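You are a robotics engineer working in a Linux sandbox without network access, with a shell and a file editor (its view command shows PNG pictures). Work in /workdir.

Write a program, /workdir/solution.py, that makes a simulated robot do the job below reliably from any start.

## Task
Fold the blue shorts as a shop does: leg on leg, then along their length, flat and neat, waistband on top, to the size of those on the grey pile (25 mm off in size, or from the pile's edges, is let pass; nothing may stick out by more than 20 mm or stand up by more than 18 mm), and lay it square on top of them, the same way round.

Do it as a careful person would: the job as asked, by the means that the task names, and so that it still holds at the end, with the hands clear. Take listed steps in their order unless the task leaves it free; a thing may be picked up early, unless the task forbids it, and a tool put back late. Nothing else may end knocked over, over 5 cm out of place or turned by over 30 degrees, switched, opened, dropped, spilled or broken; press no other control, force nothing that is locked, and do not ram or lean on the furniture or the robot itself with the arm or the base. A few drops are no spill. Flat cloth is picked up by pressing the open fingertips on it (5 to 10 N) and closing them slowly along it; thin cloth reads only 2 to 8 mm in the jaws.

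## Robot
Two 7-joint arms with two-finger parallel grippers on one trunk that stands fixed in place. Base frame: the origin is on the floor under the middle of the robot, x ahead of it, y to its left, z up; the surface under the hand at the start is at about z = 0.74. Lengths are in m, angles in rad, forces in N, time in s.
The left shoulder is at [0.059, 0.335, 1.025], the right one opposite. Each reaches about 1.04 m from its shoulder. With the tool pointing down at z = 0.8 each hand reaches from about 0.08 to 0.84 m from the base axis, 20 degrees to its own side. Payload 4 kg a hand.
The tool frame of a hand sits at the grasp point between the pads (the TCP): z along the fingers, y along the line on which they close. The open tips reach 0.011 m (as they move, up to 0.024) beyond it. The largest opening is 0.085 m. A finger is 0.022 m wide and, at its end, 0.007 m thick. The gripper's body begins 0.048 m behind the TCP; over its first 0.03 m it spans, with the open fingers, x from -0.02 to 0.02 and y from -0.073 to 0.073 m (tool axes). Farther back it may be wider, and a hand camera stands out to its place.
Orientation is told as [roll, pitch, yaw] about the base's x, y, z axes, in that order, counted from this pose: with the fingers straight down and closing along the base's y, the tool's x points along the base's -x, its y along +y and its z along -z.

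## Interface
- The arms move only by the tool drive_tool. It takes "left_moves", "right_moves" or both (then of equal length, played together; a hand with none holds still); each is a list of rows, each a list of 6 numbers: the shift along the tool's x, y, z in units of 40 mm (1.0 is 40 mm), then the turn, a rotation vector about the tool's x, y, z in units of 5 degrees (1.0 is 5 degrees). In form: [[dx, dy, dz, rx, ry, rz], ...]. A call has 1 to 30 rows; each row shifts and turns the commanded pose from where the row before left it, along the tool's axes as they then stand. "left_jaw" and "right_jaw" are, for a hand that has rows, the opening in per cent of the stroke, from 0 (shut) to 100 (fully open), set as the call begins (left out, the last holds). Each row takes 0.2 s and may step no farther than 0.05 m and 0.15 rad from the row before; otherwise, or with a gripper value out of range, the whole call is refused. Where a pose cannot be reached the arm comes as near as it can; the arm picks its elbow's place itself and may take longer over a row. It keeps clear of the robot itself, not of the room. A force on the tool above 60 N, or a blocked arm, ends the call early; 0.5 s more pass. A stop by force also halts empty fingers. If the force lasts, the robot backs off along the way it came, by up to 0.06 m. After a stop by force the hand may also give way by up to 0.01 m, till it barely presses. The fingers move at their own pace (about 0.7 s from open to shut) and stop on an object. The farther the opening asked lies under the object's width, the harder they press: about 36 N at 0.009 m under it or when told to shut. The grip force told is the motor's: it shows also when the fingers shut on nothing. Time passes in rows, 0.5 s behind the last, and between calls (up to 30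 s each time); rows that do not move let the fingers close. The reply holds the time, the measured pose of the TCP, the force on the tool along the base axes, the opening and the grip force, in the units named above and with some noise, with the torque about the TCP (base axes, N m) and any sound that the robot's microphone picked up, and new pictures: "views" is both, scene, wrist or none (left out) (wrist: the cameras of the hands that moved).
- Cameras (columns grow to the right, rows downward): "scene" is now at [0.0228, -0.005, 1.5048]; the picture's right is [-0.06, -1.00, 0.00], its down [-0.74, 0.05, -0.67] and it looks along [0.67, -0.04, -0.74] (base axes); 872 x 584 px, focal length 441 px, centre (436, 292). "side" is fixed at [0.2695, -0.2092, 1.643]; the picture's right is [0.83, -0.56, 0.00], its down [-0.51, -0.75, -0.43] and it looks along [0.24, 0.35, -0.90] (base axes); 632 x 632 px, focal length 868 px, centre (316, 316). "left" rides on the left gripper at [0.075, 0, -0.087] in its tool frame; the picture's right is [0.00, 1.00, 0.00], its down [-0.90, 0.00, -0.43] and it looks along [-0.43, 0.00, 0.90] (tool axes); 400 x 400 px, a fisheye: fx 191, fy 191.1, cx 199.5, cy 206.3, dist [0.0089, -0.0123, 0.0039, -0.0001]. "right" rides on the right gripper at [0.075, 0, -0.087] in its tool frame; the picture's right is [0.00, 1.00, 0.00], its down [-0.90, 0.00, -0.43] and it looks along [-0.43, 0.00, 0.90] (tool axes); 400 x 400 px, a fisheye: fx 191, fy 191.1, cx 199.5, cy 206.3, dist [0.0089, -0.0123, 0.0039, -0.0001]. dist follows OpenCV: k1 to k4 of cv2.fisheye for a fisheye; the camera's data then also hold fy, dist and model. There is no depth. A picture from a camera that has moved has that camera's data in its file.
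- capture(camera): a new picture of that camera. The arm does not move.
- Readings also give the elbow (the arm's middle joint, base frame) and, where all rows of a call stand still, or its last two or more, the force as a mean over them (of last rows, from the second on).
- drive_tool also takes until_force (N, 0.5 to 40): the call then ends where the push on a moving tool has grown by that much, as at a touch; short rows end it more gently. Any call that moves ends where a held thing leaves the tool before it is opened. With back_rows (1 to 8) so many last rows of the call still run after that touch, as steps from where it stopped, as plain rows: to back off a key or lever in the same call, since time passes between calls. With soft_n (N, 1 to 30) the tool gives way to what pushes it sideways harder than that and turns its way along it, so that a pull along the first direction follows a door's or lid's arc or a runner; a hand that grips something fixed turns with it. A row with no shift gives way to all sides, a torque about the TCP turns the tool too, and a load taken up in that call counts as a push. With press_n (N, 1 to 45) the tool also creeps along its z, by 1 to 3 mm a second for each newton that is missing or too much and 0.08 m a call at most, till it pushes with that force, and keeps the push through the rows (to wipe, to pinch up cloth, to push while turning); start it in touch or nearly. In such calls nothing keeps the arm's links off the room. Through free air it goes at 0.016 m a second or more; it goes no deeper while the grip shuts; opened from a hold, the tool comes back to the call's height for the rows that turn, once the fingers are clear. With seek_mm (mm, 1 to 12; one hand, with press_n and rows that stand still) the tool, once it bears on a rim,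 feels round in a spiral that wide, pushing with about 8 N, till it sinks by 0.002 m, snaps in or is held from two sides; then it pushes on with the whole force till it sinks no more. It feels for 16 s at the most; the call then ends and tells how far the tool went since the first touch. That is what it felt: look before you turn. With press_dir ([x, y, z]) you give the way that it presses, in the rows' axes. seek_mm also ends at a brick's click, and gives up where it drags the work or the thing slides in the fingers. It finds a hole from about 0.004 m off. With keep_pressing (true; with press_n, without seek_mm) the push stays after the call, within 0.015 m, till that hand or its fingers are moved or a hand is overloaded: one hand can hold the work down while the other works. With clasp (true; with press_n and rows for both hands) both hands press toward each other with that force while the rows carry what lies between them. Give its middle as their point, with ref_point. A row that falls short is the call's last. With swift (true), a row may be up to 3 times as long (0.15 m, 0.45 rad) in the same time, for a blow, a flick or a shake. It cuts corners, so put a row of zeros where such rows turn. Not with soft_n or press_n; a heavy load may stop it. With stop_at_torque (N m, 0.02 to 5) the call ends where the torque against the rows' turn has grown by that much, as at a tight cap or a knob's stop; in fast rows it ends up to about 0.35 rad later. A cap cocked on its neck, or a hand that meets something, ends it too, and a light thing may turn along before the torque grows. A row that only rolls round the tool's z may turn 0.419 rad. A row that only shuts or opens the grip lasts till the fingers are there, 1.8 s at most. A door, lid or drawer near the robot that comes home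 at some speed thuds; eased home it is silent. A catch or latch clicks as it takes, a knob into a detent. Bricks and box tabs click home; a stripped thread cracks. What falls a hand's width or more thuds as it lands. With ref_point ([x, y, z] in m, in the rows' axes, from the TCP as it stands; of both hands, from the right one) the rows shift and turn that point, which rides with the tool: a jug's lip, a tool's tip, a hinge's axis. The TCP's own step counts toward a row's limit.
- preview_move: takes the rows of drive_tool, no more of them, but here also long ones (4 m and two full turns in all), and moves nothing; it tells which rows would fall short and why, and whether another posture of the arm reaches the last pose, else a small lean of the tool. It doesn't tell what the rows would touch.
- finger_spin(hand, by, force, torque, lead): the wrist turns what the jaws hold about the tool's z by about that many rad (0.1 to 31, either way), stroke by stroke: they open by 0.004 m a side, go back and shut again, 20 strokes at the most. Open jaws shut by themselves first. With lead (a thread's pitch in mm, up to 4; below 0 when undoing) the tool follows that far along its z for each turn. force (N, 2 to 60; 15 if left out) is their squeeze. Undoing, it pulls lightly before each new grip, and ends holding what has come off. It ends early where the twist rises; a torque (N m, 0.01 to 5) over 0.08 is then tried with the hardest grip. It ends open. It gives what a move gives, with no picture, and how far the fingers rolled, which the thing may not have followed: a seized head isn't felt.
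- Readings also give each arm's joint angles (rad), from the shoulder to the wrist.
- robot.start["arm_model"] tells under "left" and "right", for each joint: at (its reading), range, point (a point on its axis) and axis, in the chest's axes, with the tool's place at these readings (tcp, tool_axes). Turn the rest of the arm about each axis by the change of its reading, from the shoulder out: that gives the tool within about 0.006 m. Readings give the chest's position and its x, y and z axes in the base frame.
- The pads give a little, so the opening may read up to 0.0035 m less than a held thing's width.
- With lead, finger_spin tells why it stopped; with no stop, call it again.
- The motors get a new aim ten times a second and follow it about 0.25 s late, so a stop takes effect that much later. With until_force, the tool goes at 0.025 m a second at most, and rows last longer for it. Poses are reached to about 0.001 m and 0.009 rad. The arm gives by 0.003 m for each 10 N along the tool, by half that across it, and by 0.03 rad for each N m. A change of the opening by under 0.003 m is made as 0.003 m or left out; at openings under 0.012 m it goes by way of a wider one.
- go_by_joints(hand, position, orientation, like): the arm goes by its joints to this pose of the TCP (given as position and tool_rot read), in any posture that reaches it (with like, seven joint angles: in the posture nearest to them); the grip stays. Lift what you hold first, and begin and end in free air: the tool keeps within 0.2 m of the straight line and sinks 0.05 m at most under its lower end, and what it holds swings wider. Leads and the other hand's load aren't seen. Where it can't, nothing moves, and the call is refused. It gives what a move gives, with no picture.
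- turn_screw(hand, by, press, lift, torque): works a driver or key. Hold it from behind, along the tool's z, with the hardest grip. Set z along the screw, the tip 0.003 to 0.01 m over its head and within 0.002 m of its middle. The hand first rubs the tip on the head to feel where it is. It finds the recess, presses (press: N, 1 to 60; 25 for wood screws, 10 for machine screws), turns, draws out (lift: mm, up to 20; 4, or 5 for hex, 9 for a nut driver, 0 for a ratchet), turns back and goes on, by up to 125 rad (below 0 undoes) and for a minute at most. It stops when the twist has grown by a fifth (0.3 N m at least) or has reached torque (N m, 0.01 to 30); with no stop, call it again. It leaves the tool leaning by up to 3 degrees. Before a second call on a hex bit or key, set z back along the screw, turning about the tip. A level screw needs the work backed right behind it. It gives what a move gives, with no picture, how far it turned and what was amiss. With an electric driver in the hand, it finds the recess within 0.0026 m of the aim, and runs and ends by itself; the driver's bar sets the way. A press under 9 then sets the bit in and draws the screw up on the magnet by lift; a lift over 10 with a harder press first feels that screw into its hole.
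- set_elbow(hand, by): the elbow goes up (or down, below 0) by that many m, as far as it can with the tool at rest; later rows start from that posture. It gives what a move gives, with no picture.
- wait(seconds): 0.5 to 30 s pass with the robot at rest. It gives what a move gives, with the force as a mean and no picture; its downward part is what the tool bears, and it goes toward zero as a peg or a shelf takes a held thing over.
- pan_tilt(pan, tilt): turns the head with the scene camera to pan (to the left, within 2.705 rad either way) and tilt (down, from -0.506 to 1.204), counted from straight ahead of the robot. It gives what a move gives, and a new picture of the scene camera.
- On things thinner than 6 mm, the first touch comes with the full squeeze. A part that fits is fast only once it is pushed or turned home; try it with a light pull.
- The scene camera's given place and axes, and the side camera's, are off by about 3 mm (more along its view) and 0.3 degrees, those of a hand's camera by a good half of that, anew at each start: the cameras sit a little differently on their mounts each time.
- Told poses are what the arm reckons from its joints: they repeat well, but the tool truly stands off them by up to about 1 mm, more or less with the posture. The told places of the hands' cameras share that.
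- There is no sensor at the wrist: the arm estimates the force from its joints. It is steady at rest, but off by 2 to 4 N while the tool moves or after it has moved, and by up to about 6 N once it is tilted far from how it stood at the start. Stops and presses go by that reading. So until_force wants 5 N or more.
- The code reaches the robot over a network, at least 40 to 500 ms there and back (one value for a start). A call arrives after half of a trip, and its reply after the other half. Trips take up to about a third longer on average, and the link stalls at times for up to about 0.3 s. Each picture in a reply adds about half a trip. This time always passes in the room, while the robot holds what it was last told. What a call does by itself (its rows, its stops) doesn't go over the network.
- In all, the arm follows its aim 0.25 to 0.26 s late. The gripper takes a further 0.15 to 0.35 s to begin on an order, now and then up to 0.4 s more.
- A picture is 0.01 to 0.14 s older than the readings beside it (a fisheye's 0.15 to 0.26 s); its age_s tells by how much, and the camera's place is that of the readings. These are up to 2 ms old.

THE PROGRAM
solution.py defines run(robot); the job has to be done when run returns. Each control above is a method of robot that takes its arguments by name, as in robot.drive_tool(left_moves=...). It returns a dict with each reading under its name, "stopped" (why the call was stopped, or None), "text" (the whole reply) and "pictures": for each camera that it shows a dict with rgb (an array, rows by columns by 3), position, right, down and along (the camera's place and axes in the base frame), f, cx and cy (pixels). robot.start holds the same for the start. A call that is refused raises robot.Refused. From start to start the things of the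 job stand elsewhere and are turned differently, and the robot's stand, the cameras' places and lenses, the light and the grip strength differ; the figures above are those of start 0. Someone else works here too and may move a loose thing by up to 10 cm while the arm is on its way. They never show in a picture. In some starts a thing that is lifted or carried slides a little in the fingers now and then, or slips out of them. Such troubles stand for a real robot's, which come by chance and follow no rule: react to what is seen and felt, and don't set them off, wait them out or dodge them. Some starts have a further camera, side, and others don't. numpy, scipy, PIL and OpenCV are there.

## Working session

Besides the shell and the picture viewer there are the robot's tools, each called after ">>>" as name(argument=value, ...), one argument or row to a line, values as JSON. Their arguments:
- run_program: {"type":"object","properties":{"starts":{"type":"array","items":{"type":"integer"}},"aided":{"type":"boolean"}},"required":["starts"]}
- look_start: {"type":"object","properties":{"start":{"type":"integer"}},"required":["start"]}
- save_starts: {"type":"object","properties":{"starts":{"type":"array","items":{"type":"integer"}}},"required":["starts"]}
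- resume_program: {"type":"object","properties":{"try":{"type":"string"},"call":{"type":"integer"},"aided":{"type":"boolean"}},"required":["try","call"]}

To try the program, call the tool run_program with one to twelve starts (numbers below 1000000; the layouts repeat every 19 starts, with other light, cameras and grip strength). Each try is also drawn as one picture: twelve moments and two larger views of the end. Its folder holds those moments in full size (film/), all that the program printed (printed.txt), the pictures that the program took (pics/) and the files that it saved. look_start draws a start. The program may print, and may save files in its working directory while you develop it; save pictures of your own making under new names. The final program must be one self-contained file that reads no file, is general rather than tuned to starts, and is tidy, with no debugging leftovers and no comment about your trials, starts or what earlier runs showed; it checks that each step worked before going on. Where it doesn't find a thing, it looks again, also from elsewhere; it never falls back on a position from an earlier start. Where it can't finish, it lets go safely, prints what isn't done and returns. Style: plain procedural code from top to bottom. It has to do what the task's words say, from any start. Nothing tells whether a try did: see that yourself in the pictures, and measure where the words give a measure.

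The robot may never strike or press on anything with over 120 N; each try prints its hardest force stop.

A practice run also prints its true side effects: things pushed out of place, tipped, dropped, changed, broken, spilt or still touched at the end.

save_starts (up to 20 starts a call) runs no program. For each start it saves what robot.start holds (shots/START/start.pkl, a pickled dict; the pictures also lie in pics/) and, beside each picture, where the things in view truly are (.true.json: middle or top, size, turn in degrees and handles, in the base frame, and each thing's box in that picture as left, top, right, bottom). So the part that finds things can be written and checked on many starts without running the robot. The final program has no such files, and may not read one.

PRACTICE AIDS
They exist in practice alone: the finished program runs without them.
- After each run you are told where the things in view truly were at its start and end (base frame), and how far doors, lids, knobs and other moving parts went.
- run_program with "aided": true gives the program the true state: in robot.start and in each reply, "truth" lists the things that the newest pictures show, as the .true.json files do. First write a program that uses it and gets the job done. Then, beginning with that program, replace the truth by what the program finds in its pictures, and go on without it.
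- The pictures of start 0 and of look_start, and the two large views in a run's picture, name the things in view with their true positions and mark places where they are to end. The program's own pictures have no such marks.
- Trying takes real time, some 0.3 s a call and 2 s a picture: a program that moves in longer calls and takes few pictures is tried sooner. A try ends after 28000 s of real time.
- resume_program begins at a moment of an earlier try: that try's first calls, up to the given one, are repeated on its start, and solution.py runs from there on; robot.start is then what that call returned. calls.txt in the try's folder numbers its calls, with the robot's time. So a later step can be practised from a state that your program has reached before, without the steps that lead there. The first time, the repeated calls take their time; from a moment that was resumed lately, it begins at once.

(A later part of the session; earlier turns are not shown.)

```bash
cd /workdir/dev; cat p2.py
```

```text
# ---------------------------------------------------------------- poses of a hand

def leaning(q):
    return Rot.from_rotvec(q[..., [4, 3, 3]] * [1, -1, 0])


def frame(q):
    """The tool's axes, as columns, at the pose or poses q."""
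    return (leaning(q) * Rot.from_rotvec(q[..., 5:] * [0, 0, 1])).as_matrix() @ DOWN


def pose_of(p, R, yaw_near):
    lean = unit(R[..., :2, 2]) * np.arccos(np.clip(-R[..., 2:, 2], -1, 1))
    q = np.concatenate([p + 0 * R[..., 0], lean, 0 * lean[..., :1]], -1)
    q[..., 5] = yaw_near + wrap(angle(leaning(q).inv().apply(R[..., 0])) - yaw_near)
    return q


def measured(h, yaw_near):
    R = Rot.from_euler('xyz', STATE[h + '_tool_rot']).as_matrix() @ np.diag([-1., 1., -1.])
    return pose_of(np.array(STATE[h + '_position']), R, yaw_near)


def overhang(width):
    """How far the fingertips reach beyond the TCP at this opening."""
    return 0.0243 - 0.057 * (1 - np.sqrt(1 - ((width / 2 - 0.0055) / 0.057) ** 2))


def tip(h):
    return AIM[h][:3] + overhang(0.004) * frame(AIM[h])[:, 2]


def at_tip(Q):
    """Poses given for the shut fingertips, as poses of the TCP."""
    Q[:, :3] -= overhang(0.004) * frame(Q)[:, :, 2]
    return Q


def shifted(q, dz, dxy=(0., 0.)):
    return q + np.array([*dxy, dz, 0, 0, 0])


def first_reached(h, Q, stretch=0.70):
    """The first of these poses that the arm reaches with its elbow out and its wrist clear of the body, or None."""
    z = frame(Q)[:, :, 2]
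    wrist = Q[:, :3] - 0.31 * z
    gap = np.linalg.norm(wrist - SHOULDER[h], axis=1, keepdims=True)
    along = (wrist - SHOULDER[h]) / gap
    out = unit(np.cross([0, 0, SIDE[h]], along))
    bend = np.arccos(np.clip((0.3143 ** 2 + gap ** 2 - 0.4208 ** 2) / (2 * 0.3143 * gap), -1, 1))
    forearm = along * np.cos(bend) - (0.66 * SIDE[h] * np.cross(along, out) + 0.75 * out) * np.sin(bend)
    twist = Q[:, 5] - angle(leaning(Q).inv().apply(forearm))
    good = (0.29 < gap[:, 0]) & (gap[:, 0] < stretch) & ((forearm * z).sum(1) > np.cos(1.92)) & (abs(twist) < 2.85)
    good &= ((wrist[:, 0] > 0.24) | (SIDE[h] * wrist[:, 1] > 0.55)) & (np.linalg.norm(wrist - HEAD, axis=1) > 0.28)
    return Q[good.argmax()] if good.any() else None


def nearest_first(a, b, wanted):
    A = np.stack(np.meshgrid(a, b), -1).reshape(-1, 2)
    return A[np.argsort(np.linalg.norm(A - wanted, axis=1))]


def hand_pose(h, p, yaw, lean=(0., 0.)):
    """The pose with the shut fingertips at p whose lean is nearest to the one given, or None."""
    change = nearest_first(np.arange(-33, 57) * 0.03, np.arange(-6, 7) * 0.1, (0, 0))
    lean = lean + turned(change, angle(np.array(p[:2]) - SHOULDER[h][:2]))
    Q = at_tip(np.hstack([np.tile(p, (len(lean), 1)), lean, np.full((len(lean), 1), yaw)]))
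    q = first_reached(h, Q)
    return first_reached(h, Q, 0.722) if q is None else q


def edge_pose(h, p, inward, roll, tilt, width=0.008, give=1.5):
    """A pose across an edge, with the outer fingertip down at p, or None. It leans by roll toward `inward`, and by tilt
    toward the right of that; the roll gives way to the reach by up to `give`, and the tilt if that is not enough."""
    side = np.sign(tilt)
    A = nearest_first(roll + np.arange(-give, give + 0.01, 0.05), 4 * tilt + np.arange(-12, 13) * 0.2, (roll, 4 * tilt)) / [1, 4]
    A = A[(A[:, 0] < 1.6) & (abs(A[:, 1]) < 1.1)]
    R = (Rot.from_euler('z', inward) * Rot.from_euler('YX', -A) * Rot.from_euler('z', -side * np.pi / 2)).as_matrix() @ DOWN
    across = -side * R[:, :, 1]
    tcp = p + across * width / 2 - overhang(width) * R[:, :, 2]
    tcp[:, 2] += np.maximum(0.007 * across[:, 2], -(width + 0.007) * across[:, 2]) + 0.011 * abs(R[:, 2, 0])
    return first_reached(h, pose_of(tcp, R, inward - side * np.pi / 2))


def view_pose(h, p):
    """A pose from which the hand's camera sees the cloth round p."""
    radial = angle(p - SHOULDER[h][:2])
    t = np.array(sorted(np.arange(-0.5, 1.2, 0.05), key=abs))[:, None]
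    Q = np.hstack([np.tile([*p, TABLE_Z], (len(t), 1)), t * heading(radial), radial + 0 * t])
    Q[:, :3] -= frame(Q) @ [0.075, 0, 0.33]
    return first_reached(h, Q)


def pinch_pose(h, p, z, yaw, width):
    """A pose with both open fingertips on the level z around p; the yaw gives way where the reach asks for it."""
    radial = angle(p - SHOULDER[h][:2])
    for k in np.linspace(0, 1, 11):
        y = yaw + (radial - yaw) * k
        t = np.array(sorted(np.arange(-0.6, 0.76 + 0.35 * k, 0.04), key=abs))[:, None]
        back = overhang(width) * np.sin(t) - 0.011 * np.cos(t) * np.clip(t / 0.2, -1, 1)
        height = z + overhang(width) * np.cos(t) + 0.011 * abs(np.sin(t))
        q = first_reached(h, np.hstack([p - back * heading(y), height, t * heading(y), y + 0 * t]))
        if q is not None:
            return q
    say('NO PINCH POSE', h, np.array(p), yaw)
    raise Lost('out of reach')


def closing_along(h, p, direction):
    """The yaw that closes the fingers along this direction, with the hand's camera away from the shoulder."""
    radial = angle(p - SHOULDER[h][:2])
    return radial + wrap(2 * (direction + np.pi / 2 - radial)) / 2


def resting(h):
    return np.array([0.38, SIDE[h] * 0.57, 1.08, 0, 0, 0])


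# ---------------------------------------------------------------- moving

def note(reply):
    STATE.update({k: v for k, v in reply.items() if k != 'pictures'})
    log_reply(reply)
    return reply


def row(a, b):
    A, B = frame(a), frame(b)
    return [float(v) for v in (*(A.T @ (b[:3] - a[:3]) / 0.04), *(Rot.from_matrix(A.T @ B).as_rotvec() / np.radians(5)))]


def drive(robot, poses, **options):
    """One call that takes each hand through its poses, a row each."""
    rows = {h + '_moves': [row(a, b) for a, b in zip([AIM[h]] + qs[:-1], qs)] for h, qs in poses.items()}
    reply = note(robot.drive_tool(**rows, **options))
    STATE['short'] = False
    for h, qs in poses.items():
        now = measured(h, qs[-1][5])
        off = np.linalg.norm(now[:3] - qs[-1][:3]) > 0.01 or np.linalg.norm(row(now, qs[-1])[3:]) > 0.6
        STATE['short'] |= off and 'press_n' not in options
        AIM[h] = now if off or reply['stopped'] or 'press_n' in options else qs[-1].copy()
    log_drive(reply, poses, options)
    return reply


def move(robot, paths, speed=0.24, hold=0, **options):
    """Take the hands through their waypoints together, at one speed or at one for each stretch."""
    if any(q is None for w in paths.values() for q in w):
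        say('NO POSE', *[(h, [q is not None for q in w]) for h, w in paths.items()])
        raise Lost('out of reach')
    paths = {h: np.vstack([AIM[h], *w]) for h, w in paths.items()}
    step = 0.2 * np.asarray(speed)
    if step.max() > 0.049:
        options['swift'] = True
    D = np.array([np.diff(w, axis=0) for w in paths.values()])
    turn = np.linalg.norm(D[..., 3:5], axis=2) + abs(D[..., 5])
    s = np.cumsum([0, *(np.maximum(np.linalg.norm(D[..., :3], axis=2), turn / 3).max(0) / step + 1e-9)])
    at = np.concatenate([np.linspace(0, s[-1], max(1, int(np.ceil(s[-1] - 1e-6))) + 1)[1:], np.full(hold, s[-1])])
    poses = {h: [np.array([np.interp(t, s, w[:, k]) for k in range(6)]) for t in at] for h, w in paths.items()}
    for i in range(0, len(at), 30):
        reply = drive(robot, {h: qs[i:i + 30] for h, qs in poses.items()}, **options)
        if reply['stopped']:
            raise Lost(reply['stopped'])
        if any(is_empty(h) for h in HELD):
            raise Lost('the cloth slipped out')
        if STATE['short']:
            break
    return reply


def path(hands, where, steps):
    return {h: [hand_pose(h, *where(h, s)) for s in steps] for h in hands}


def still(hands, rows=1):
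    return {h: [AIM[h]] * rows for h in hands}


def jaws(hands, width):
    return {h + '_jaw': min(100., width / 0.00085) for h in hands}


def is_empty(h):
    return STATE[h + '_gripper_width'] < 0.0008


def set_posture(robot, h):
    """Bring the arm to rest with its elbow out; from higher up it has more room to swing round."""
    for rise in (0.1, 0.1, -0.2):
        try:
            note(robot.go_by_joints(hand=h, position=[float(v) for v in resting(h)[:3]], orientation=[0., 0., np.pi],
                                    like=[-1.25, 0.62, -1.3, 1.4, 0.6, 1.6, 0.]))
            AIM[h] = measured(h, 0.)
            say('posture', h, AIM[h], STATE[h + '_joint angles'])
            return
        except robot.Refused:
            say('posture refused')
            move(robot, {h: [shifted(AIM[h], rise)]})


def park(robot):
    """Both hands out of the head's view, with their elbows out."""
    away = [h for h in HANDS if np.linalg.norm(AIM[h] - resting(h)) > 0.02]
    if away:
        move(robot, {h: [shifted(AIM[h], 0.05 * (AIM[h][2] < 0.95)), resting(h)] for h in away}, speed=0.45)
    for h in away:
        if STATE['short'] or not -2.1 < STATE[h + '_joint angles'][2] < -0.6:
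            set_posture(robot, h)


def head_view(robot):
    return note(robot.capture(camera='scene'))['pictures']['scene']


def turn_head(robot, pan, tilt=0.85):
    return note(robot.pan_tilt(pan=pan, tilt=tilt))['pictures']['scene']


def look(robot):
    """Where the shorts lie, seen from the head with the hands out of the way."""
    park(robot)
    mask = shorts_mask(head_view(robot))
    for pan in (-0.7, 0.7):
        if area(mask) < 0.02:
            mask = shorts_mask(turn_head(robot, pan))
            turn_head(robot, 0.)
    if area(mask) < 0.02:
        raise Lost('the shorts are not in view')
    return mask


def hand_views(robot, places):
    """Pictures from the hands' cameras, each of its place."""
    return move(robot, {h: [view_pose(h, p)] for h, p in places.items()}, speed=0.45, hold=1, views='wrist')['pictures']


# ---------------------------------------------------------------- handling cloth

def corner_near(mask, p, out, radius=0.07):
    P = GRID[mask]
    if not len(P):
        raise Lost('the shorts are not in view')
    d = np.linalg.norm(P - p, axis=1)
    return extreme(P[d < max(radius, d.min() + 0.03)], out)


def pinch(robot, poses):
    """From above these poses: press the open fingertips on the cloth and shut them along it."""
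    move(robot, {h: [shifted(q, 0.04), shifted(q, 0.012), q] for h, q in poses.items()}, speed=[0.24, 0.2, 0.08])
    drive(robot, still(poses, 2), press_n=7)
    drive(robot, still(poses), press_n=7, **jaws(poses, 0))
    HELD.update(h for h in poses if not is_empty(h))


def hover(robot, poses, width):
    """Go above these poses with the jaws opened so far, and give the pictures of the hands' cameras."""
    above = {h: shifted(q, 0.085) for h, q in poses.items()}
    reply = move(robot, {h: [q] for h, q in above.items()}, speed=0.45, hold=1, views='wrist', **jaws(poses, width))
    if any(np.linalg.norm(AIM[h][:3] - q[:3]) > 0.03 for h, q in above.items()):
        raise Lost('out of reach')
    return reply['pictures']


def pinch_corners(robot, corners, width, inset):
    """corners: for each hand the corner's place, the way it points and the way the fingers are to close.
    A hand that comes up empty tries again, wider open and farther in."""
    def poses(at):
        return {h: pinch_pose(h, p - inset * heading(corners[h][1]), floor(p) + 0.005, closing_along(h, p, corners[h][2]), width)
                for h, p in at.items()}

    for _ in range(3):
        expected = {h: c[0] for h, c in corners.items() if h not in HELD}
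        pictures = hover(robot, poses(expected), width)
        at = {h: corner_near(shorts_mask(pictures[h], floor(p) + 0.006), p, corners[h][1], 0.06) + 0.002 * heading(corners[h][1])
              for h, p in expected.items()}
        say('pinch', *[(h, np.round(corners[h][0], 3).tolist(), np.round(at[h], 3).tolist()) for h in at])
        if any(np.linalg.norm(at[h] - p) > 0.08 for h, p in expected.items()):
            raise Lost('the shorts have been moved')
        pinch(robot, poses(at))
        if HELD.issuperset(corners):
            return
        say('MISS')
        empty = [h for h in at if h not in HELD]
        move(robot, {h: [shifted(AIM[h], 0.03)] for h in empty})
        width, inset = width + 0.01, inset + 0.007
    raise Lost('the fingers shut on nothing')


def sweep_poses(edges, inward, tilt, thick, width, opening):
    """The poses in which the inner fingers pin the layers while the outer ones have swept in from `width` to `opening`."""
    roll = min(thick / (opening + 0.007), 0.45)
    ahead = np.array([*heading(inward), 0]) * (0.85 * (width - opening) - 0.007)
    poses = {h: edge_pose(h, p + ahead, inward, roll, tilt[h], opening, give=0.1) for h, p in edges.items()}
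    if any(q is None for q in poses.values()):
        say('NO SWEEP POSE', edges, inward, roll, tilt)
        raise Lost('out of reach')
    return poses


def sweep_shut(robot, edges, inward, tilt, thick, width):
    """From above these edges: grip all their layers."""
    move(robot, {h: [shifted(q, 0.015), shifted(q, 0.002)] for h, q in sweep_poses(edges, inward, tilt, thick, width, width).items()}, speed=[0.2, 0.08])
    drive(robot, still(edges, 2), press_n=6)
    for opening in np.linspace(width, 0, 5)[1:]:
        poses = sweep_poses(edges, inward, tilt, thick, width, max(opening, 1.5 * thick))
        drive(robot, {h: list(np.linspace(AIM[h], q, 4)[1:]) for h, q in poses.items()}, press_n=6, **jaws(edges, opening))
    HELD.update(edges)
    if any(STATE[h + '_gripper_width'] < 0.0055 for h in edges):
        raise Lost('the fingers did not catch all layers')


def edge_at(mask, pose, x, y):
    P = local(GRID[mask], pose)
    P = P[(abs(P[:, 1] - y) < 0.014) & (abs(P[:, 0] - x) < 0.08)]
    if len(P) < 50 or abs(P[:, 0].min() - x) > 0.04:
        raise Lost('the shorts have been moved')
    return np.percentile(P[:, 0], 0.5)


def grip_edge(robot, pose, x, lanes, tilt, thick, width):
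    """Grip the near edge, at about x in the frame `pose`, with each hand in its lane. Gives its x in each lane."""
    def edges(at):
        return {h: np.array([*placed([at[h], y], pose), floor(placed([at[h] - 0.03, y], pose))]) for h, y in lanes.items()}

    pictures = hover(robot, sweep_poses(edges({h: x for h in lanes}), pose[2], tilt, thick, width, width), width)
    at = {h: edge_at(shorts_mask(pictures[h], TABLE_Z + thick), pose, x, y) for h, y in lanes.items()}
    sweep_shut(robot, edges(at), pose[2], tilt, thick, width)
    say('edge', x, at, lanes)
    return at


def let_go(robot, hands, width=0.04, brush=None):
    """Open and rise; with brush, first draw each hand that way, so that it lays the pinched bit down."""
    hands = list(hands)
    HELD.difference_update(hands)
    drive(robot, still(hands), **jaws(hands, width))
    ways = {}
    for h in hands:
        slide = np.array([*heading(brush[h]), 0]) * 0.05 if brush else np.zeros(3)
        back = -0.04 * frame(AIM[h])[:, 2]
        ways[h] = [hand_pose(h, tip(h) + d, AIM[h][5], AIM[h][3:5]) for d in (slide, slide + back, slide + back + [0, 0, 0.05])]
        ways[h] = [shifted(AIM[h], 0.04 * i) if q is None else q for i, q in enumerate(ways[h])]
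    move(robot, ways, speed=[0.1, 0.24, 0.24])


def tension():
    return (np.array(STATE['right_force']) - STATE['left_force']) @ unit(tip('left') - tip('right')) / 2


def hang_and_lay(robot, ends, trail, length, travel, yaws, low, widest=0, swing=False):
    """Lift the cloth till it hangs, then sink toward `ends` so that it lies down behind the hands in the direction `trail`.
    Two hands draw it taut first, up to `widest`; a swing throws its lower edge out before it touches."""
    hands, ends = list(ends), dict(ends)
    start, yaw0 = {h: tip(h) for h in hands}, {h: AIM[h][5] for h in hands}
    yaw1 = {h: (yaw0[h] + yaws[h]) / 2 for h in hands}
    high = TABLE_Z + length + 0.04

    def hanging(h, back=0.):
        return np.array([*(ends[h] + (travel - back) * heading(trail)), high]), yaw1[h]

    def rising(h, s):
        return start[h] + (hanging(h)[0] - start[h]) * [s ** 1.5, s ** 1.5, min(1, 1.15 * s)], yaw0[h] + (yaw1[h] - yaw0[h]) * s

    def sinking(h, s):
        bottom = floor(ends[h]) + low
        return [*(ends[h] + travel * (1 - s) * heading(trail)), bottom + (high - bottom) * (1 - s) ** 1.35], yaw1[h] + (yaws[h] - yaw1[h]) * s

    while travel > 0.6 * length and any(np.linalg.norm(hanging(h)[0] - SHOULDER[h]) > 0.96 for h in hands):
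        travel -= 0.02
    move(robot, path(hands, rising, np.linspace(0.05, 1, 9)), speed=[0.12, 0.24] + [0.33] * 7, hold=2)
    while widest and tension() < 4 and np.linalg.norm(ends['left'] - ends['right']) < widest - 0.005:
        d = ends['left'] - ends['right']
        ends = {h: ends[h] + SIDE[h] * unit(d) * min(0.03, widest - np.linalg.norm(d)) / 2 for h in hands}
        move(robot, path(hands, hanging, [0.]), hold=2)
    down = path(hands, sinking, np.linspace(0.1, 1, 10))
    if swing:
        to_and_fro = path(hands, hanging, [0.11, 0.22, 0.11, 0.])
        move(robot, {h: to_and_fro[h] + down[h] for h in hands}, speed=[0.37] * 2 + [0.45] * 2 + [0.55] * 5 + [0.4, 0.3, 0.24, 0.24, 0.15])
    else:
        move(robot, down, speed=[0.24] * 9 + [0.15])


def put_down(robot):
    """Bring whatever is still held down to the table, and let go."""
    HELD.difference_update([h for h in HANDS if is_empty(h)])
    if HELD and max(AIM[h][2] for h in HELD) > TABLE_Z + 0.12:
        try:
            for h in set(HANDS) - HELD:
                move(robot, {h: [shifted(AIM[h], 0.05), resting(h)]}, speed=0.45)
            shift = on_table(ROOM['lane'], ROOM['middle']) - np.mean([tip(h)[:2] for h in HELD], axis=0)
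            move(robot, {h: [hand_pose(h, [*(tip(h)[:2] + shift * k), z], AIM[h][5]) for k, z in ((0.5, tip(h)[2]), (1, TABLE_Z + 0.07))] for h in HELD})
        except (Lost, robot.Refused) as why:
            print('Putting down early:', why)
    let_go(robot, HANDS)



def push_pile(robot, goal):
    """Slide the pile sideways to the pose `goal`, with the right hand's open fingers low against its edge."""
    pile = ROOM['pile']
    leftward = local(goal[:2], pile)[1] > 0
    spot, inward, lean = ((-0.012, -0.148), 1.475, 0.15) if leftward else ((0.02, 0.155), -np.pi / 2, 0.55)

    def pushing(at, gap, z):
        way = heading(at[2] + inward)
        q = hand_pose('right', [*(placed(spot, at) - (0.011 + gap) * way), TABLE_Z + z], at[2] + inward - np.pi * leftward, lean * way)
        if q is not None:
            R = frame(q)
            q[:3] += (overhang(0.004) - overhang(0.085)) * R[:, 2] + [0, 0, 0.05 * abs(R[2, 1]) + 0.011 * abs(R[2, 0])]
        return q

    along = [pushing(on_arc(pile, goal, s), 0., 0.004) for s in np.linspace(0, 1, 7)]
    move(robot, {'right': [pushing(pile, 0.035, 0.13)]}, speed=0.45, **jaws(['right'], 0.085))
    move(robot, {'right': [pushing(pile, 0.035, 0.03), pushing(pile, 0.03, 0.004)] + along}, speed=[0.2, 0.1] + [0.07] * 7, hold=1)
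    ROOM['pile'] = goal
    move(robot, {'right': [pushing(goal, 0.035, 0.01), pushing(goal, 0.045, 0.13)]}, speed=[0.12, 0.24])
```

```bash
cd /workdir/dev; head -c 29000 p3.py
```

```text
# ---------------------------------------------------------------- spreading the shorts out

def survey(robot):
    """Find the table and the pile, and share out the room between the pile and the table's left edge."""
    for h in HANDS:
        AIM[h] = measured(h, -SIDE[h] * (STATE[h + '_joint angles'][6] + 0.6))
        set_posture(robot, h)
    aside, ahead = turn_head(robot, -0.6), turn_head(robot, 0.)
    ROOM.update(find_table(ahead, GRID[look(robot)].mean(0)))
    sightings = [find_pile(aside), find_pile(ahead)]
    for pan, tilt in ((-0.3, 0.7), (-1., 0.9), (0.5, 0.85)):
        if max(clear for _, clear in sightings) < 0.04:
            sightings.append(find_pile(turn_head(robot, pan, tilt)))
            turn_head(robot, 0.)
    ROOM['pile'], clear = max(sightings, key=lambda s: s[1])
    if clear < 0.025:
        raise Lost('the grey pile was not found')
    ROOM['edge'] = turned(placed(FOLDED, ROOM['pile']), -ROOM['turn'])[:, 1].max()
    ROOM['waist'] = max(ROOM['near'] + 0.02, 0.385)
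    ROOM['middle'] = min(max(ROOM['edge'] + 0.36, 0.09 + 0.8 * (ROOM['waist'] - 0.385)), max(ROOM['left'] - 0.32, (ROOM['edge'] + ROOM['left']) / 2))
    ROOM['lane'] = max(ROOM['near'] + 0.18, 0.48)
    say('SETUP', V, ROOM)


def draw_out(robot, mask):
    """Hang the shorts by one point and draw them out: what trails last is a corner. End with a far-apart pair in the hands."""
    P = GRID[mask]
    U = turned(P, -ROOM['turn'])
    P = P[(U[:, 0] > ROOM['near'] + 0.01) & (U[:, 1] < ROOM['left'] - 0.02)]
    if len(P) < 200:
        raise Lost('the shorts are off the table')
    near = P[np.linalg.norm(P - SHOULDER['left'][:2], axis=1) < 0.92]
    if len(near) < len(P) / 2:
        corner = extreme(P, ROOM['turn'] + 2.2)
        pinch_corners(robot, {'right': (corner, outward(P, corner), outward(P, corner))}, 0.045, 0.024)
        move(robot, {'right': [hand_pose('right', tip('right') + [0, 0, 0.3], AIM['right'][5])]})
        raise Lost('the shorts lie too far to the right')
    STATE['draws'] = STATE.get('draws', -1) + 1
    corner = near[np.argmax(np.linalg.norm(near - P.mean(0) + 0.03 * heading(ROOM['turn'] + np.pi + 2.4 * STATE['draws']), axis=1))]
    out = outward(P, corner)
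    trail = ROOM['turn'] - np.pi / 2
    end = on_table(ROOM['lane'], min(max(ROOM['edge'] + 0.06, -0.3) + 0.7, ROOM['left'] - 0.06))
    for i in range(4):
        pinch_corners(robot, {'left': (corner, out, out + np.pi / 2)}, 0.045, 0.018 if i else 0.024)
        hang_and_lay(robot, {'left': end}, trail, 0.68, 0.7, {'left': angle(end - SHOULDER['left'][:2]) - 0.3}, 0.2)
        P = GRID[shorts_mask(head_view(robot))]
        corner = extreme(P, trail)
        out = outward(P, corner)
        length = np.linalg.norm(corner - tip('left')[:2])
        say('tip', corner, length)
        if length > (0.55, 0.48, 0.45, 0)[i]:
            break
        move(robot, {'left': [hand_pose('left', [*(end + 0.17 * heading(trail)), TABLE_Z + 0.06], AIM['left'][5])]}, speed=0.4)
        let_go(robot, ['left'])
    pinch_corners(robot, {'right': (corner, out, out + np.pi / 2)}, 0.045, 0.018)


def far_tip_and_end(mask):
    """The shorts lie as a triangle: its far tip and the end farther from it are the two hems."""
    P = GRID[mask]
    far = extreme(P, ROOM['turn'])
    return [far, max((extreme(P, ROOM['turn'] + a) for a in (2., -2.)), key=lambda p: np.linalg.norm(far - p))]


def waist_corners(mask, pose):
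    return {side: corner_near(mask, placed(SEAM[0] * [1, side], pose), pose[2] + side * 0.75 * np.pi) for side in (1, -1)}


def diagonal(mask, pose):
    """The waistband is turned over somewhere: hanging from its sharper end and the opposite hem, it falls out."""
    P, corners = GRID[mask], waist_corners(mask, pose)
    side = min(corners, key=lambda s: filled(P, corners[s]))
    return [corners[side], extreme(P, pose[2] - side * 0.8)]


def take_tips(robot, mask, tips):
    P = GRID[mask]
    tips = sorted(tips, key=lambda p: -turned(p, -ROOM['turn'])[1])
    pinch_corners(robot, {h: (p, outward(P, p), outward(P, p)) for h, p in zip(HANDS, tips)}, 0.045, 0.017)


def lay_wide(robot):
    """Stretch what the hands hold and lay it out toward the robot."""
    d = tip('left') - tip('right')
    span = min(np.linalg.norm(d), 0.53)
    turn = wrap(ROOM['turn'] + np.pi / 2 - angle(d))
    ends = {h: on_table(max(ROOM['near'] + 0.03, 0.37), min(ROOM['middle'], 0.38) + SIDE[h] * span / 2) for h in HANDS}
    hang_and_lay(robot, ends, ROOM['turn'], 0.43, 0.53, {h: AIM[h][5] + turn for h in HANDS}, 0.025, widest=0.565)
    let_go(robot, HANDS)


def lay_flat(robot, mask, pose):
    """The waistband lies on the far side: take it by its ends and lay the shorts flat, with it toward the robot."""
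    corners = waist_corners(mask, pose)
    out = {h: pose[2] - SIDE[h] * 0.75 * np.pi for h in HANDS}
    pinch_corners(robot, {h: (corners[-SIDE[h]], out[h], out[h]) for h in HANDS}, 0.04, 0.006)
    yaws = {h: AIM[h][5] + wrap(ROOM['turn'] + np.pi - pose[2]) - SIDE[h] * np.pi / 2 for h in HANDS}
    span = min(0.31, np.linalg.norm(tip('left') - tip('right')) - 0.02)
    ends = {h: on_table(ROOM['waist'] + 0.024, min(ROOM['middle'], 0.33) + SIDE[h] * span / 2) for h in HANDS}
    hang_and_lay(robot, ends, ROOM['turn'], 0.43, 0.55, yaws, 0.02, widest=0.32, swing=True)
    let_go(robot, HANDS, brush={h: ROOM['turn'] + SIDE[h] * 2.1 for h in HANDS})


def leg_is_flat(mask, pose, side, slack):
    """Whether this leg lies at full width, with no corner tucked under."""
    P = local(GRID[mask], pose) * [1, side]
    P = P[P[:, 1] > 0]
    if not len(P):
        return False
    outer, inner = extreme(P, 0.85), extreme(P, -0.7)
    say('leg', side, outer, inner, filled(P, outer), filled(P, inner))
    return (filled(P, outer) < 0.37 + slack and filled(P, inner) < 0.42 + slack and outer[1] - inner[1] > 0.219 - 0.005 * side - slack
            and min(outer[0], inner[0]) > 0.435 - slack)


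def lies_flat(mask, pose, slack):
    return area(mask) > 0.195 and all([leg_is_flat(mask, pose, side, slack) for side in (1, -1)])


def spread(robot):
    """Work the shorts from a heap to lying flat."""
    triangles = lays = 0
    while STATE['t'] < V['limit']:
        mask = look(robot)
        pose, contrast = max((fit(mask, HIPS, ROOM['turn'] + a, 35, 0.02) for a in (0, np.pi)), key=lambda f: f[1].mean())
        facing = np.cos(pose[2] - ROOM['turn'])
        hips = contrast.mean() > 0.68 and area(mask) > 0.125
        blunt = max(filled(GRID[mask], p) for p in waist_corners(mask, pose).values())
        say('STATE', triangles, lays, area(mask), pose, contrast.mean(), blunt)
        if hips and facing > 0.96 and contrast.mean() > 0.955 and lies_flat(mask, pose, min(0.005 * max(lays - 1, 0), 0.02)):
            return
        try:
            if hips and facing < 0 and blunt < 0.44:
                triangles, lays = 0, lays + 1
                lay_flat(robot, mask, pose)
                continue
            if hips:
                triangles = 2
                take_tips(robot, mask, diagonal(mask, pose) if facing < 0 else [extreme(GRID[mask], pose[2] + a) for a in (0.85, -0.85)])
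            elif triangles and area(mask) > 0.085:
                triangles -= 1
                take_tips(robot, mask, far_tip_and_end(mask))
            else:
                triangles = 0
                draw_out(robot, mask)
                triangles = 2
            lay_wide(robot)
        except Lost as why:
            say('LOST', str(why))
            put_down(robot)
    raise Done()


# ---------------------------------------------------------------- folding

def fold_legs(robot):
    """Lay the left leg on the right: the left hand carries the hem's corner, the right hand the waistband's.
    Only the very corners are pinched, so that the seam between them is taut and cannot flop over."""
    mask = look(robot)
    pose, _ = fit(mask, HIPS, ROOM['turn'], 20, 0.02)
    if not lies_flat(mask, pose, 0.03):
        raise Spoiled('the shorts do not lie flat')
    out, corner = {'left': 0.9, 'right': 0.75 * np.pi}, {'left': SEAM[-1], 'right': SEAM[0]}
    at = {(h, s): corner_near(mask, placed(corner[h] * [1, s], pose), pose[2] + s * out[h]) for h in HANDS for s in (1, -1)}
    pinch_corners(robot, {h: (at[h, 1], pose[2] + out[h], pose[2] + out[h]) for h in HANDS}, 0.026, 0.005)
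    start, yaw = {h: tip(h) for h in HANDS}, {h: AIM[h][5] for h in HANDS}
    waist = local(at['right', -1], pose) + [0.005, 0.008]
    seam = np.linalg.norm(start['left'] - start['right']) - 0.002
    lean = AIM['right'][3:5].copy()

    def arc(h, s):
        radius = (ends[h] - start[h][:2]) / 2
        z = start[h][2] + (floor(ends[h]) + low[h] - start[h][2]) * s ** 0.3 + 0.75 * np.linalg.norm(radius) * np.sin(np.pi * s)
        return ([*(start[h][:2] + radius * (1 - np.cos(np.pi * s))), z], yaw[h] - 2 * (yaw[h] - pose[2]) * s,
                (h == 'right') * (lean * (1 - s) + 0.6 * s * heading(pose[2] + np.pi / 2)))

    # Near the end of its reach the left hand lies nearly level, and has to stay higher.
    for hem in np.arange(min(local(at['left', -1], pose)[1], -0.3), -0.2, 0.005):
        ends = {'right': placed(waist, pose), 'left': placed([waist[0] + np.sqrt(seam ** 2 - (hem - waist[1]) ** 2), hem], pose)}
        low = {'right': 0.018, 'left': np.interp(np.linalg.norm(ends['left'] - SHOULDER['left'][:2]), [0.975, 1.01], [0.018, 0.048])}
        if all(hand_pose('left', *arc('left', s)) is not None for s in (0.85, 0.93, 1)):
            break
    say('hem', hem, low['left'], hand_pose('left', *arc('left', 1)))
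    move(robot, path(HANDS, arc, np.linspace(0.06, 1, 14)), speed=[0.15] + [0.24] * 11 + [0.15, 0.1])
    let_go(robot, HANDS, 0.022)


def fold_length(robot):
    """Lay the waistband over the legs, square to the first fold, as far as makes the pile's length."""
    mask = look(robot)
    pose, contrast = fit(mask, HALF, ROOM['turn'], 20, 0.02)
    P = local(GRID[mask], pose)
    say('HALF', pose, contrast.mean(), area(mask), bounds(P))
    leg_is_flat(mask, pose, -1, 0)
    if contrast.mean() < 0.7 or not 0.095 < area(mask) < 0.13:
        raise Spoiled('the legs do not lie on each other')
    xs = np.arange(0.03, 0.24, 0.02)
    slope, offset = np.polyfit(xs, [P[abs(P[:, 0] - x) < 0.01][:, 1].max() for x in xs], 1)
    width = (offset + slope * P[:, 0] - P[:, 1]).max()
    say('width', width, slope)
    # Aiming the waistband a little to the left makes up for the width that the first fold has taken.
    pose[2] += slope + 0.016 + np.clip(2.5 * (0.307 - width), -0.016, 0.025)
    P = local(GRID[mask], pose)
    right, left = bounds(P[P[:, 0] < 0.04])[:, 1]
    lanes = {'left': left - 0.018, 'right': min(left - 0.144, right + 0.035)}
    tilt = {h: SIDE[h] * 0.55 for h in HANDS}
    at = grip_edge(robot, pose, 0., lanes, tilt, 0.005, 0.065)
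    start = {h: local(tip(h)[:2], pose)[0] for h in HANDS}
    spine = np.mean(list(at.values())) + 0.263

    def carried(h, x, z, y=0.):
        return edge_pose(h, [*placed([x, lanes[h] + y], pose), TABLE_Z + z], pose[2], -0.3, tilt[h])

    # Where the far end is out of reach, a higher lift first draws the legs nearer.
    drawn = 0.
    while drawn < 0.15 and any(carried(h, 2 * spine - start[h] + 0.02 - drawn, 0.022) is None for h in HANDS):
        drawn += 0.01
    say('drawn', drawn, pose[2])
    ways = {}
    for h in HANDS:
        radius = spine - start[h]
        angles = np.linspace(np.arccos(min(1 - (drawn + 0.09) / radius, 0.6)), np.pi, 10)
        ways[h] = [carried(h, start[h] + 0.03, 0.06 + 1.6 * drawn, -min(drawn, 0.06))]
        ways[h] += [carried(h, spine - drawn - radius * np.cos(a), 0.022 + 0.62 * radius * np.sin(a)) for a in angles]
    move(robot, ways, speed=[0.15] + [0.2] * 9 + [0.1])
    let_go(robot, HANDS, 0.035, brush={h: pose[2] for h in HANDS})


# ---------------------------------------------------------------- onto the pile

def laying(h, pile, lane, first, last, s):
    """A hand on its way down, from x = first to x = last in the pile's frame, with the shorts hanging by their fold."""
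    z = PILE_Z + 0.012 + (HANG - 0.012) * (1 - s) ** 1.35
    return edge_pose(h, [*placed([first + (last - first) * s, lane], pile), z], pile[2], 0.9 * s, FOLD_TILT[h])


def can_lay(pile, first, lanes):
    return all(laying(h, pile, lanes[h], first, -0.1, s) is not None for h in HANDS for s in (0, 0.5, 1))


def locate_pile(robot):
    """Measure the pile from close by; where it does not show, look for it with the head first."""
    for pan in (None, -0.6, 0.):
        if pan is not None:
            park(robot)
            pose, clear = find_pile(turn_head(robot, pan))
            turn_head(robot, 0.)
            if clear < 0.025:
                continue
            ROOM['pile'] = pose
        pose, clear = find_pile(hand_views(robot, {'right': ROOM['pile'][:2]})['right'])
        if clear > 0.05:
            ROOM['pile'] = pose
            return pose
    raise Lost('the grey pile was not found')


def bring_pile_near(robot):
    """Where the left hand cannot get beyond the pile, slide the pile nearer for the time being."""
    lanes = {'left': 0.112, 'right': -0.09}
    for _ in range(3):
        pile = locate_pile(robot)
        if can_lay(pile, 0.18, lanes):
            return
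        goals = [np.array([*placed(0.3 * (heading(a) - [1, 0]), pile), pile[2] + a]) for a in np.arange(0, 0.9, 0.03)]
        goal = next((g for short, g in zip(goals, goals[3:]) if can_lay(short, 0.19, lanes)), None)
        say('PUSH', pile, goal)
        if goal is None:
            break
        ROOM.setdefault('home', pile)
        push_pile(robot, goal)
    raise Lost('the pile is out of reach')


def lay_on_pile(robot):
    """Lift the folded shorts by their fold, and lay them on the pile as they hang from it."""
    mask = look(robot)
    if not 0.05 < area(mask) < 0.1:
        raise Spoiled('the shorts are not folded')
    mask = shorts_mask(hand_views(robot, {'left': GRID[mask].mean(0)})['left'], TABLE_Z + 0.012)
    pose, contrast = fit(mask, FOLDED, ROOM['turn'], 25)
    low, high = bounds(local(GRID[mask], pose))
    pose[:2] = placed((low + high) / 2, pose)
    P, spine = local(GRID[mask], pose), (low[0] - high[0]) / 2
    say('FOLDED', pose, contrast.mean(), area(mask), high - low)
    if contrast.mean() < 0.65 or abs(high - low - np.ptp(FOLDED, axis=0)).max() > 0.022:
        raise Spoiled('the shorts are not folded neatly')
    bring_pile_near(robot)
    pile = ROOM['pile']
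    right, left = bounds(P[P[:, 0] < spine + 0.035])[:, 1]
    lanes = {'left': left - 0.04, 'right': right + 0.038}
    first = next((x for x in (0.19, 0.18, 0.17) if can_lay(pile, x, lanes)), 0.16)
    say('GOAL', pile, first)
    at = grip_edge(robot, pose, spine, lanes, FOLD_TILT, 0.012, 0.06)
    start = {h: tip(h)[:2] for h in HANDS}
    last = {h: spine + local(start[h], pose)[0] - at[h] - 0.005 for h in HANDS}

    def rising(h, s):
        p = [*(start[h] + 0.1 * s ** 1.5 * heading(pose[2])), TABLE_Z + (PILE_Z + HANG - TABLE_Z) * s]
        return edge_pose(h, p, pose[2], 0.45 * (1 - s), FOLD_TILT[h])

    def carrying(h, s):
        a, b = start[h] + 0.1 * heading(pose[2]), placed([first, lanes[h]], pile)
        return edge_pose(h, [*(a + (b - a) * s), PILE_Z + HANG], pose[2] + wrap(pile[2] - pose[2]) * s, 0., FOLD_TILT[h])

    steps = np.linspace(0.1, 1, 10)
    move(robot, {h: [rising(h, s) for s in steps] for h in HANDS}, speed=[0.1] + [0.2] * 9)
    move(robot, {h: [carrying(h, s) for s in steps] for h in HANDS}, speed=[0.15] + [0.24] * 8 + [0.12], hold=2)
    move(robot, {h: [laying(h, pile, lanes[h], first, last[h], s) for s in steps] for h in HANDS}, speed=[0.18] * 9 + [0.1])
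    let_go(robot, HANDS, 0.03, brush={h: pile[2] + np.pi for h in HANDS})


def top_view(robot):
    """The shorts on the pile, seen from close by: their mask, their pose and how well they fill the pile's outline."""
    park(robot)
    head_view(robot)
    mask = shorts_mask(hand_views(robot, {'right': ROOM['pile'][:2]})['right'], PILE_Z + 0.012)
    pose, contrast = fit(mask, FOLDED, ROOM['pile'][2], 25)
    return mask, pose, contrast.mean()


def inspect(robot):
    """Check the size, the place and the outline of the shorts on the pile."""
    mask, pose, contrast = top_view(robot)
    if area(mask) < 0.055:
        raise Spoiled('the shorts do not cover the pile')
    off = bounds(local(GRID[mask], ROOM['pile'])) - bounds(FOLDED)
    say('RESULT', local(pose[:2], ROOM['pile']), pose[2] - ROOM['pile'][2], contrast, area(mask), off)
    if contrast < 0.72 or abs(off).max() > 0.021 or abs(off[1] - off[0]).max() > 0.019:
        raise Spoiled('the shorts do not lie square on the pile')


def put_pile_back(robot):
    """Slide the pile back to where it stood, if it was moved."""
    for _ in range(3):
        if 'home' not in ROOM:
            return
        park(robot)
        push_pile(robot, ROOM['home'])
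        mask, pose, contrast = top_view(robot)
        if contrast > 0.7:
            ROOM['pile'] = pose
        elif area(mask & (np.linalg.norm(GRID - ROOM['pile'][:2], axis=2) < 0.2)) < 0.01:
            locate_pile(robot)
        say('BACK', local(ROOM['pile'][:2], ROOM['home']), ROOM['pile'][2] - ROOM['home'][2], contrast, area(mask), np.ptp(bounds(local(GRID[mask], pose)), axis=0))
        if abs(local(ROOM['pile'][:2], ROOM['home'])[1]) < 0.025:
            del ROOM['home']
    if 'home' in ROOM:
        raise Lost('the pile is not back in its place')


def do_job(robot):
    steps = [put_pile_back, spread, fold_legs, fold_length, lay_on_pile, inspect, put_pile_back, park]
    step = mishaps = 0
    while step < len(steps) and mishaps < 12:
        try:
            steps[step](robot)
            step += 1
        except (Lost, robot.Refused) as why:
            say('LOST', steps[step].__name__, repr(why))
            if STATE['t'] > V['limit']: raise Done()
            put_down(robot)
            mishaps += 1
            if step < 6 and (isinstance(why, Spoiled) or mishaps % 3 == 0):
                step = 0


def run(robot):
    note(robot.start)
    V.update(limit=330)
    try:
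        survey(robot)
        do_job(robot)
    except (Done, Lost) as e:
        say('END', repr(e))
```

```bash
cd /workdir/dev; tail -c +29001 p3.py
```

```text
(no output)
```

```bash
cd /workdir/dev; cat t_col.py; cat t_lays.py; cat lg.sh; cat mk.sh; cat pick.py; cat dry0.py; cat t_dry.py; ls ../runs | tail -30; nproc
```

```text
import cv2,numpy as np,glob,json,os
rows=[]
for d in sorted(glob.glob('shots/*'))+['runs/027_start48']:
  for cam in ('scene','left','right'):
    f=glob.glob(d+'/pics/*%s.png'%cam)[0]
    im=cv2.imread(f)[...,::-1]; g=cv2.GaussianBlur(im,(0,0),.8).astype(np.float32)
    r=(g[...,2]-g[...,0])/(g[...,2]+g[...,0]+12); v=g.mean(2)
    ref=np.median(r[v>np.percentile(v,75)])
    tf=f.replace('.png','.true.json'); box=None
    if os.path.exists(tf):
        for o in json.load(open(tf))['things']:
            if 'blue' in o['name']: box=o['box']
    elif cam=='scene': box=[0,200,872,584]
    s=np.nan
    if box:
        x=r[max(box[1],0):box[3],max(box[0],0):box[2]]; x=x[x>ref+.14]
        if len(x)>300: s=np.median(x); lo=np.percentile(x,10)
    rows.append((ref,s,s-ref,(im.max(2)>=254).mean(),d,cam))
for cam in ('scene','left','right'):
    R=sorted(x for x in rows if x[5]==cam); A=np.array([x[:4] for x in R])
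    print(cam,'ref',np.percentile(A[:,0],[0,10,50,90,100]).round(3),'shorts',np.nanpercentile(A[:,1],[0,10,50,90,100]).round(3),'diff',np.nanpercentile(A[:,2],[0,10,50,90,100]).round(3),'sat',A[:,3].max().round(2))
    for x in sorted([x for x in R if x[2]==x[2]],key=lambda x:x[2])[:4]: print('   ',np.round(x[:4],3),x[4])
import re,sys,glob,ast,numpy as np
for d in sorted(sum([glob.glob('/workdir/runs/%s_start*'%r) for r in sys.argv[1:]],[])):
    L=open(d+'/log.txt').read().split('\n'); prev=None; T=None; grips=[]; pin=None; hang=''
    for i,l in enumerate(L):
        if 'TRUTH' in l: T=np.array(ast.literal_eval(l[l.index('[['):l.index(']]')+2]))
        if '] pinch' in l: pin=l; Tp=T
        if 'HANG' in l: hang=l.split('HANG')[1]
        if re.search(r'press_n=7 (left_ja|right_j)=0',l): grips=re.findall(r'\], (0\.0\d*), \[',l)
        if 'STATE' in l:
            m=re.search(r'STATE (\d) (\d+) ([\d.]+) (\[.*\]) ([\d.]+) ([\d.]+)',l); cur=(int(m.group(2)),float(m.group(3)),ast.literal_eval(m.group(4)),float(m.group(5)),float(m.group(6)))
            if prev and cur[0]==prev[0]+1 and np.cos(prev[2][2])<0 and np.cos(cur[2][2])>0:
                at=[ast.literal_eval(x) for x in re.findall(r"\], (\[[^\]]*\])\)",pin)]
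                err=[min(np.linalg.norm(Tp[2:,:2]-a,axis=1)) for a in at]
                legs=[re.findall(r'-?\d+\.\d+',x.split('leg')[1]) for x in L[i+1:i+3] if ' leg ' in x]
                legs=['x%.2f w%.3f f%.2f %.2f'%(float(g[0]),float(g[1])-float(g[3]),float(g[4]),float(g[5])) for g in legs]
                print(d[14:].replace('start',''),'A %.3f %.2f b%.2f'%(prev[1],prev[3],prev[4]),'err',np.round(np.array(err)*1000).astype(int),'grip',[round(float(g)*1000,1) for g in grips],'-> %.3f %.3f b%.2f'%(cur[1],cur[3],cur[4]),legs,hang)
            prev=cur
#!/bin/bash
# lg.sh RUN_START: the log's tags with the truth before them
for d in "$@"; do echo "== $d"; f=$(ls -d /workdir/runs/${d/_/_start}* | head -1)/log.txt; [[ $d == *_* ]] && f=/workdir/runs/${d/_/_start}/log.txt
python3 - $f <<'PY'
import sys,re,os
T=None
for l in open(sys.argv[1]):
    l=l.rstrip().replace('np.float64','')
    l=re.sub(r'(\d\.\d{3})\d+',r'\1',l)
    if 'TRUTH' in l: T=l; continue
    if re.search(r'HALF|FOLDED|RESULT',l) and T: print('     T', re.sub(r'\] \[\[.*','',T.split('TRUTH')[1]).replace(', ',' ').replace('0.','.'))
    if re.search(os.environ.get('TAGS',r'\] V |STATE|tip|HALF|edge|FOLDED|GOAL|RESULT|LOST|END|notch|NO |!|force stop|slipped|Error'),l) and 'SETUP' not in l: print(l[:190])
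    elif re.search(r'press_n=6.*(left_ja|right_j)=0 ',l): print('     grip', re.findall(r'\], (0\.0\d*), \[',l))
PY
done
#!/bin/bash
# mk.sh EXTRA...: solution.py from the parts, and extra files after them
cd /workdir; cat dev/dbg.py dev/p1.py dev/p2.py dev/p3.py > solution.py
for f in "$@"; do echo >> solution.py; cat dev/$f >> solution.py; done
python3 -c "import ast;ast.parse(open('/workdir/solution.py').read())"
"""pick.py RUN_START:CALL:CAM[:top] ...: chosen pictures side by side; call -1 is the last"""
import sys, os, numpy as np, cv2
sys.path.insert(0, '/workdir/dev')
from stage import *
px = int(os.environ.get('PX', 400)); half = float(os.environ.get('HALF', 0.28)); ims = []
for a in sys.argv[1:]:
    r, n, cam, *mode = a.split(':'); d = glob.glob('runs/%s*' % r)[0] if '_' not in r else 'runs/' + r.replace('_', '_start')
    L, ev = events(d); cam = {'l': 'left', 'r': 'right', 's': 'scene'}[cam]
    ks = [k for k in sorted(ev) if os.path.exists('%s/pics/%03d_%s.png' % (d, ev[k], cam))]
    n = int(n); k = ks[n] if n < 0 else max(k for k in ks if k <= n)
    c = load('%s/pics/%03d_%s' % (d, ev[k], cam))
    if mode:
        t = top(c, 0.1, 1.2, -1.1, 0.9, 0.745, 0.01).astype(float)
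        m = ((t[..., 2] - t[..., 0]) / (t[..., 2] + t[..., 0] + 12) > 0.13) & (t[..., 2] > t[..., 1])
        ii, jj = np.nonzero(m); x, y = 1.2 - 0.01 * np.mean(np.percentile(ii, [2, 98])), 0.9 - 0.01 * np.mean(np.percentile(jj, [2, 98]))
        im = cv2.resize(top(c, x - half, x + half, y - half, y + half, float(os.environ.get('Z', 0.748)), 2 * half / px), (px, px))
    else:
        im = c['rgb']; g = im.astype(float); m = ((g[..., 2] - g[..., 0]) / (g[..., 2] + g[..., 0] + 12) > 0.13) & (g[..., 2] > g[..., 1])
        m = cv2.morphologyEx(m.astype(np.uint8), cv2.MORPH_OPEN, np.ones((5, 5)))
        ii, jj = np.nonzero(m)
        if len(ii):
            (i0, i1), (j0, j1) = np.percentile(ii, [0.3, 99.7]), np.percentile(jj, [0.3, 99.7]); k2 = int(min(max(i1 - i0, j1 - j0) / 2 + 14, 200))
            i, j = int(np.clip((i0 + i1) / 2, k2, im.shape[0] - k2)), int(np.clip((j0 + j1) / 2, k2, im.shape[1] - k2)); im = im[i - k2:i + k2, j - k2:j + k2]
        im = cv2.resize(im, (px, px), interpolation=cv2.INTER_CUBIC)
    m = im[..., 2].astype(int) - im[..., 0] > 20; g = 165. / np.median(im[..., 2][m]) if m.any() else 1
    im = np.ascontiguousarray(np.clip(im * g, 0, 255).astype(np.uint8))
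    cv2.putText(im, '%s #%d %s' % (r, k, cam[0]), (4, 16), 0, 0.5, (255, 0, 0), 1); ims.append(im)
cv2.imwrite(os.environ.get('OUT', 'dev/v.png'), tile(ims, int(os.environ.get('COLS', 4)))[..., ::-1])

# ---- dry run: the arms go through the motions above the cloth, with made-up masks
def polymask(P):
    im = np.zeros(GX.shape, np.uint8)
    cv2.fillPoly(im, [np.round(np.stack([(GY[0, 0] - P[:, 1]) / CELL, (GX[0, 0] - P[:, 0]) / CELL], -1)).astype(np.int32)], 1)
    return im > 0
FLAT = np.vstack([SEAM, INSEAM, INSEAM[-2::-1] * MIRROR, SEAM[::-1] * MIRROR, SEAM[:1]])
DRY = {'mask': None}
_mask, _drive, _hang, _letgo, _legs, _length, _pile, _note = shorts_mask, drive, hang_and_lay, let_go, fold_legs, fold_length, lay_on_pile, note
shorts_mask = lambda c, z=0.746: _mask(robot_start['pictures']['scene'], 0.76) if DRY['mask'] is None else DRY['mask']
tension = lambda: 0
def note(r):
    _note(r)
    for h in HANDS: STATE[h + '_gripper_width'] = 0.008
    return r
def drive(robot, poses, **options):
    options.pop('press_n', None)
    if options.get('views') in ('both', 'scene') : options.pop('views')
    lift = lambda q: np.array([q[0], q[1], max(q[2], FLOOR), *q[3:]])
    for h in poses:
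        if np.linalg.norm(lift(AIM[h]) - AIM[h]) > 0: AIM[h] = lift(AIM[h])
    r = _drive(robot, {h: [lift(q) for q in qs] for h, qs in poses.items()}, **options)
    if STATE['short']: say('SHORT', *[(h, np.round(qs[-1], 3).tolist()) for h, qs in poses.items()])
    for h, qs in poses.items():
        if not STATE['short'] and not r['stopped']: AIM[h] = qs[-1].copy()
    return r
def hang_and_lay(robot, ends, trail, length, *a, **k):
    _hang(robot, ends, trail, length, *a, **k)
    mid = np.mean([tip(h)[:2] for h in ends], 0)
    if len(ends) == 1:
        q = mid + heading(trail) * 0.58; e = np.array([.05, 0])
        DRY['mask'] = polymask(np.array([mid, (mid + q) / 2 + e, q, (mid + q) / 2 - e]))
    else:
        wide = 'swing' not in k
        DRY['pose'] = np.array([*(mid + on_table(0.41 if wide else -0.024, 0)), ROOM['turn'] + np.pi * wide])
        DRY['mask'] = polymask(placed(FLAT, DRY['pose']))
def fold_legs(robot):
    _legs(robot); DRY['mask'] = polymask(placed(HALF, DRY['pose']))
def fold_length(robot):
    _length(robot); DRY['mask'] = polymask(placed(FOLDED, np.array([*placed([0.42, -0.155], DRY['pose']), DRY['pose'][2]])))
_push = push_pile
def push_pile(robot, goal):
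    on = DRY.get('on'); _push(robot, goal); DRY['pile'] = goal
    if on: DRY['mask'] = polymask(placed(FOLDED, goal))
def lay_on_pile(robot):
    _pile(robot); DRY['on'] = 1; DRY['mask'] = polymask(placed(FOLDED, ROOM['pile']))
_run = run
def run(robot):
    global robot_start
    robot_start = robot.start
    _run(robot)
FLOOR = 0.
import sys, os; sys.path.insert(0, '/workdir/dev')
from fake import *
from multiprocessing import Pool
piles = {0:(.49,-.463,-97),1:(.601,-.548,-71),2:(.115,-.87,-135),3:(.586,-.747,-105),4:(.409,-.483,-91),5:(.597,-.554,-82),6:(.504,-.535,-70),7:(.455,-.498,-98),8:(.564,-.405,-100),9:(.588,-.185,-79),10:(.711,-.601,-96),11:(.648,-.611,-98),12:(.638,-.619,-107),13:(.643,-.095,-84),14:(.689,-.47,-66),15:(.646,-.5,-66),16:(.646,-.542,-101),17:(.475,-.107,-112),18:(.618,-.442,-90)}
def one(s):
    m = loadsol()
    d = '/tmp/fake/x_start%d' % s; os.makedirs(d, exist_ok=True); os.chdir(d)
    if os.path.exists('log.txt'): os.remove('log.txt')
    x, y, a = piles[s]
    rb = Fake(s, dict(name='folded grey shorts', centre=[x, y, .764], yaw=a))
    m.find_pile = lambda c: (m.DRY.get('pile', np.array([x + .01, y, np.radians(a + 90)])), .2)
    try: m.run(rb)
    except Exception as e:
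        import traceback; return '%d CRASH %s' % (s, traceback.format_exc()[-700:])
    L = open('log.txt').read().split('\n')
    return '%d t=%.0f calls %d\n' % (s, rb.t, m.STATE['n']) + '\n'.join('    ' + l[:170] for l in L if any(k in l for k in ('NO ', 'drawn', 'hem', 'LOST', 'END', 'GOAL', 'CLOSE', 'PUSH', 'BACK')))
if __name__ == '__main__':
    for r in Pool(2).map(one, [int(a) for a in sys.argv[1:]] or range(19)): print(r)
024_start19
024_start22
024_start23
024_start25
024_start26
024_start27
024_start28
024_start29
024_start30
024_start32
024_start35
024_start37
025_start2
026_start10
026_start11
026_start12
026_start16
026_start3
027_start39
027_start41
027_start43
027_start48
027_start49
027_start50
027_start51
027_start52
027_start53
027_start54
027_start55
027_start56
2
```

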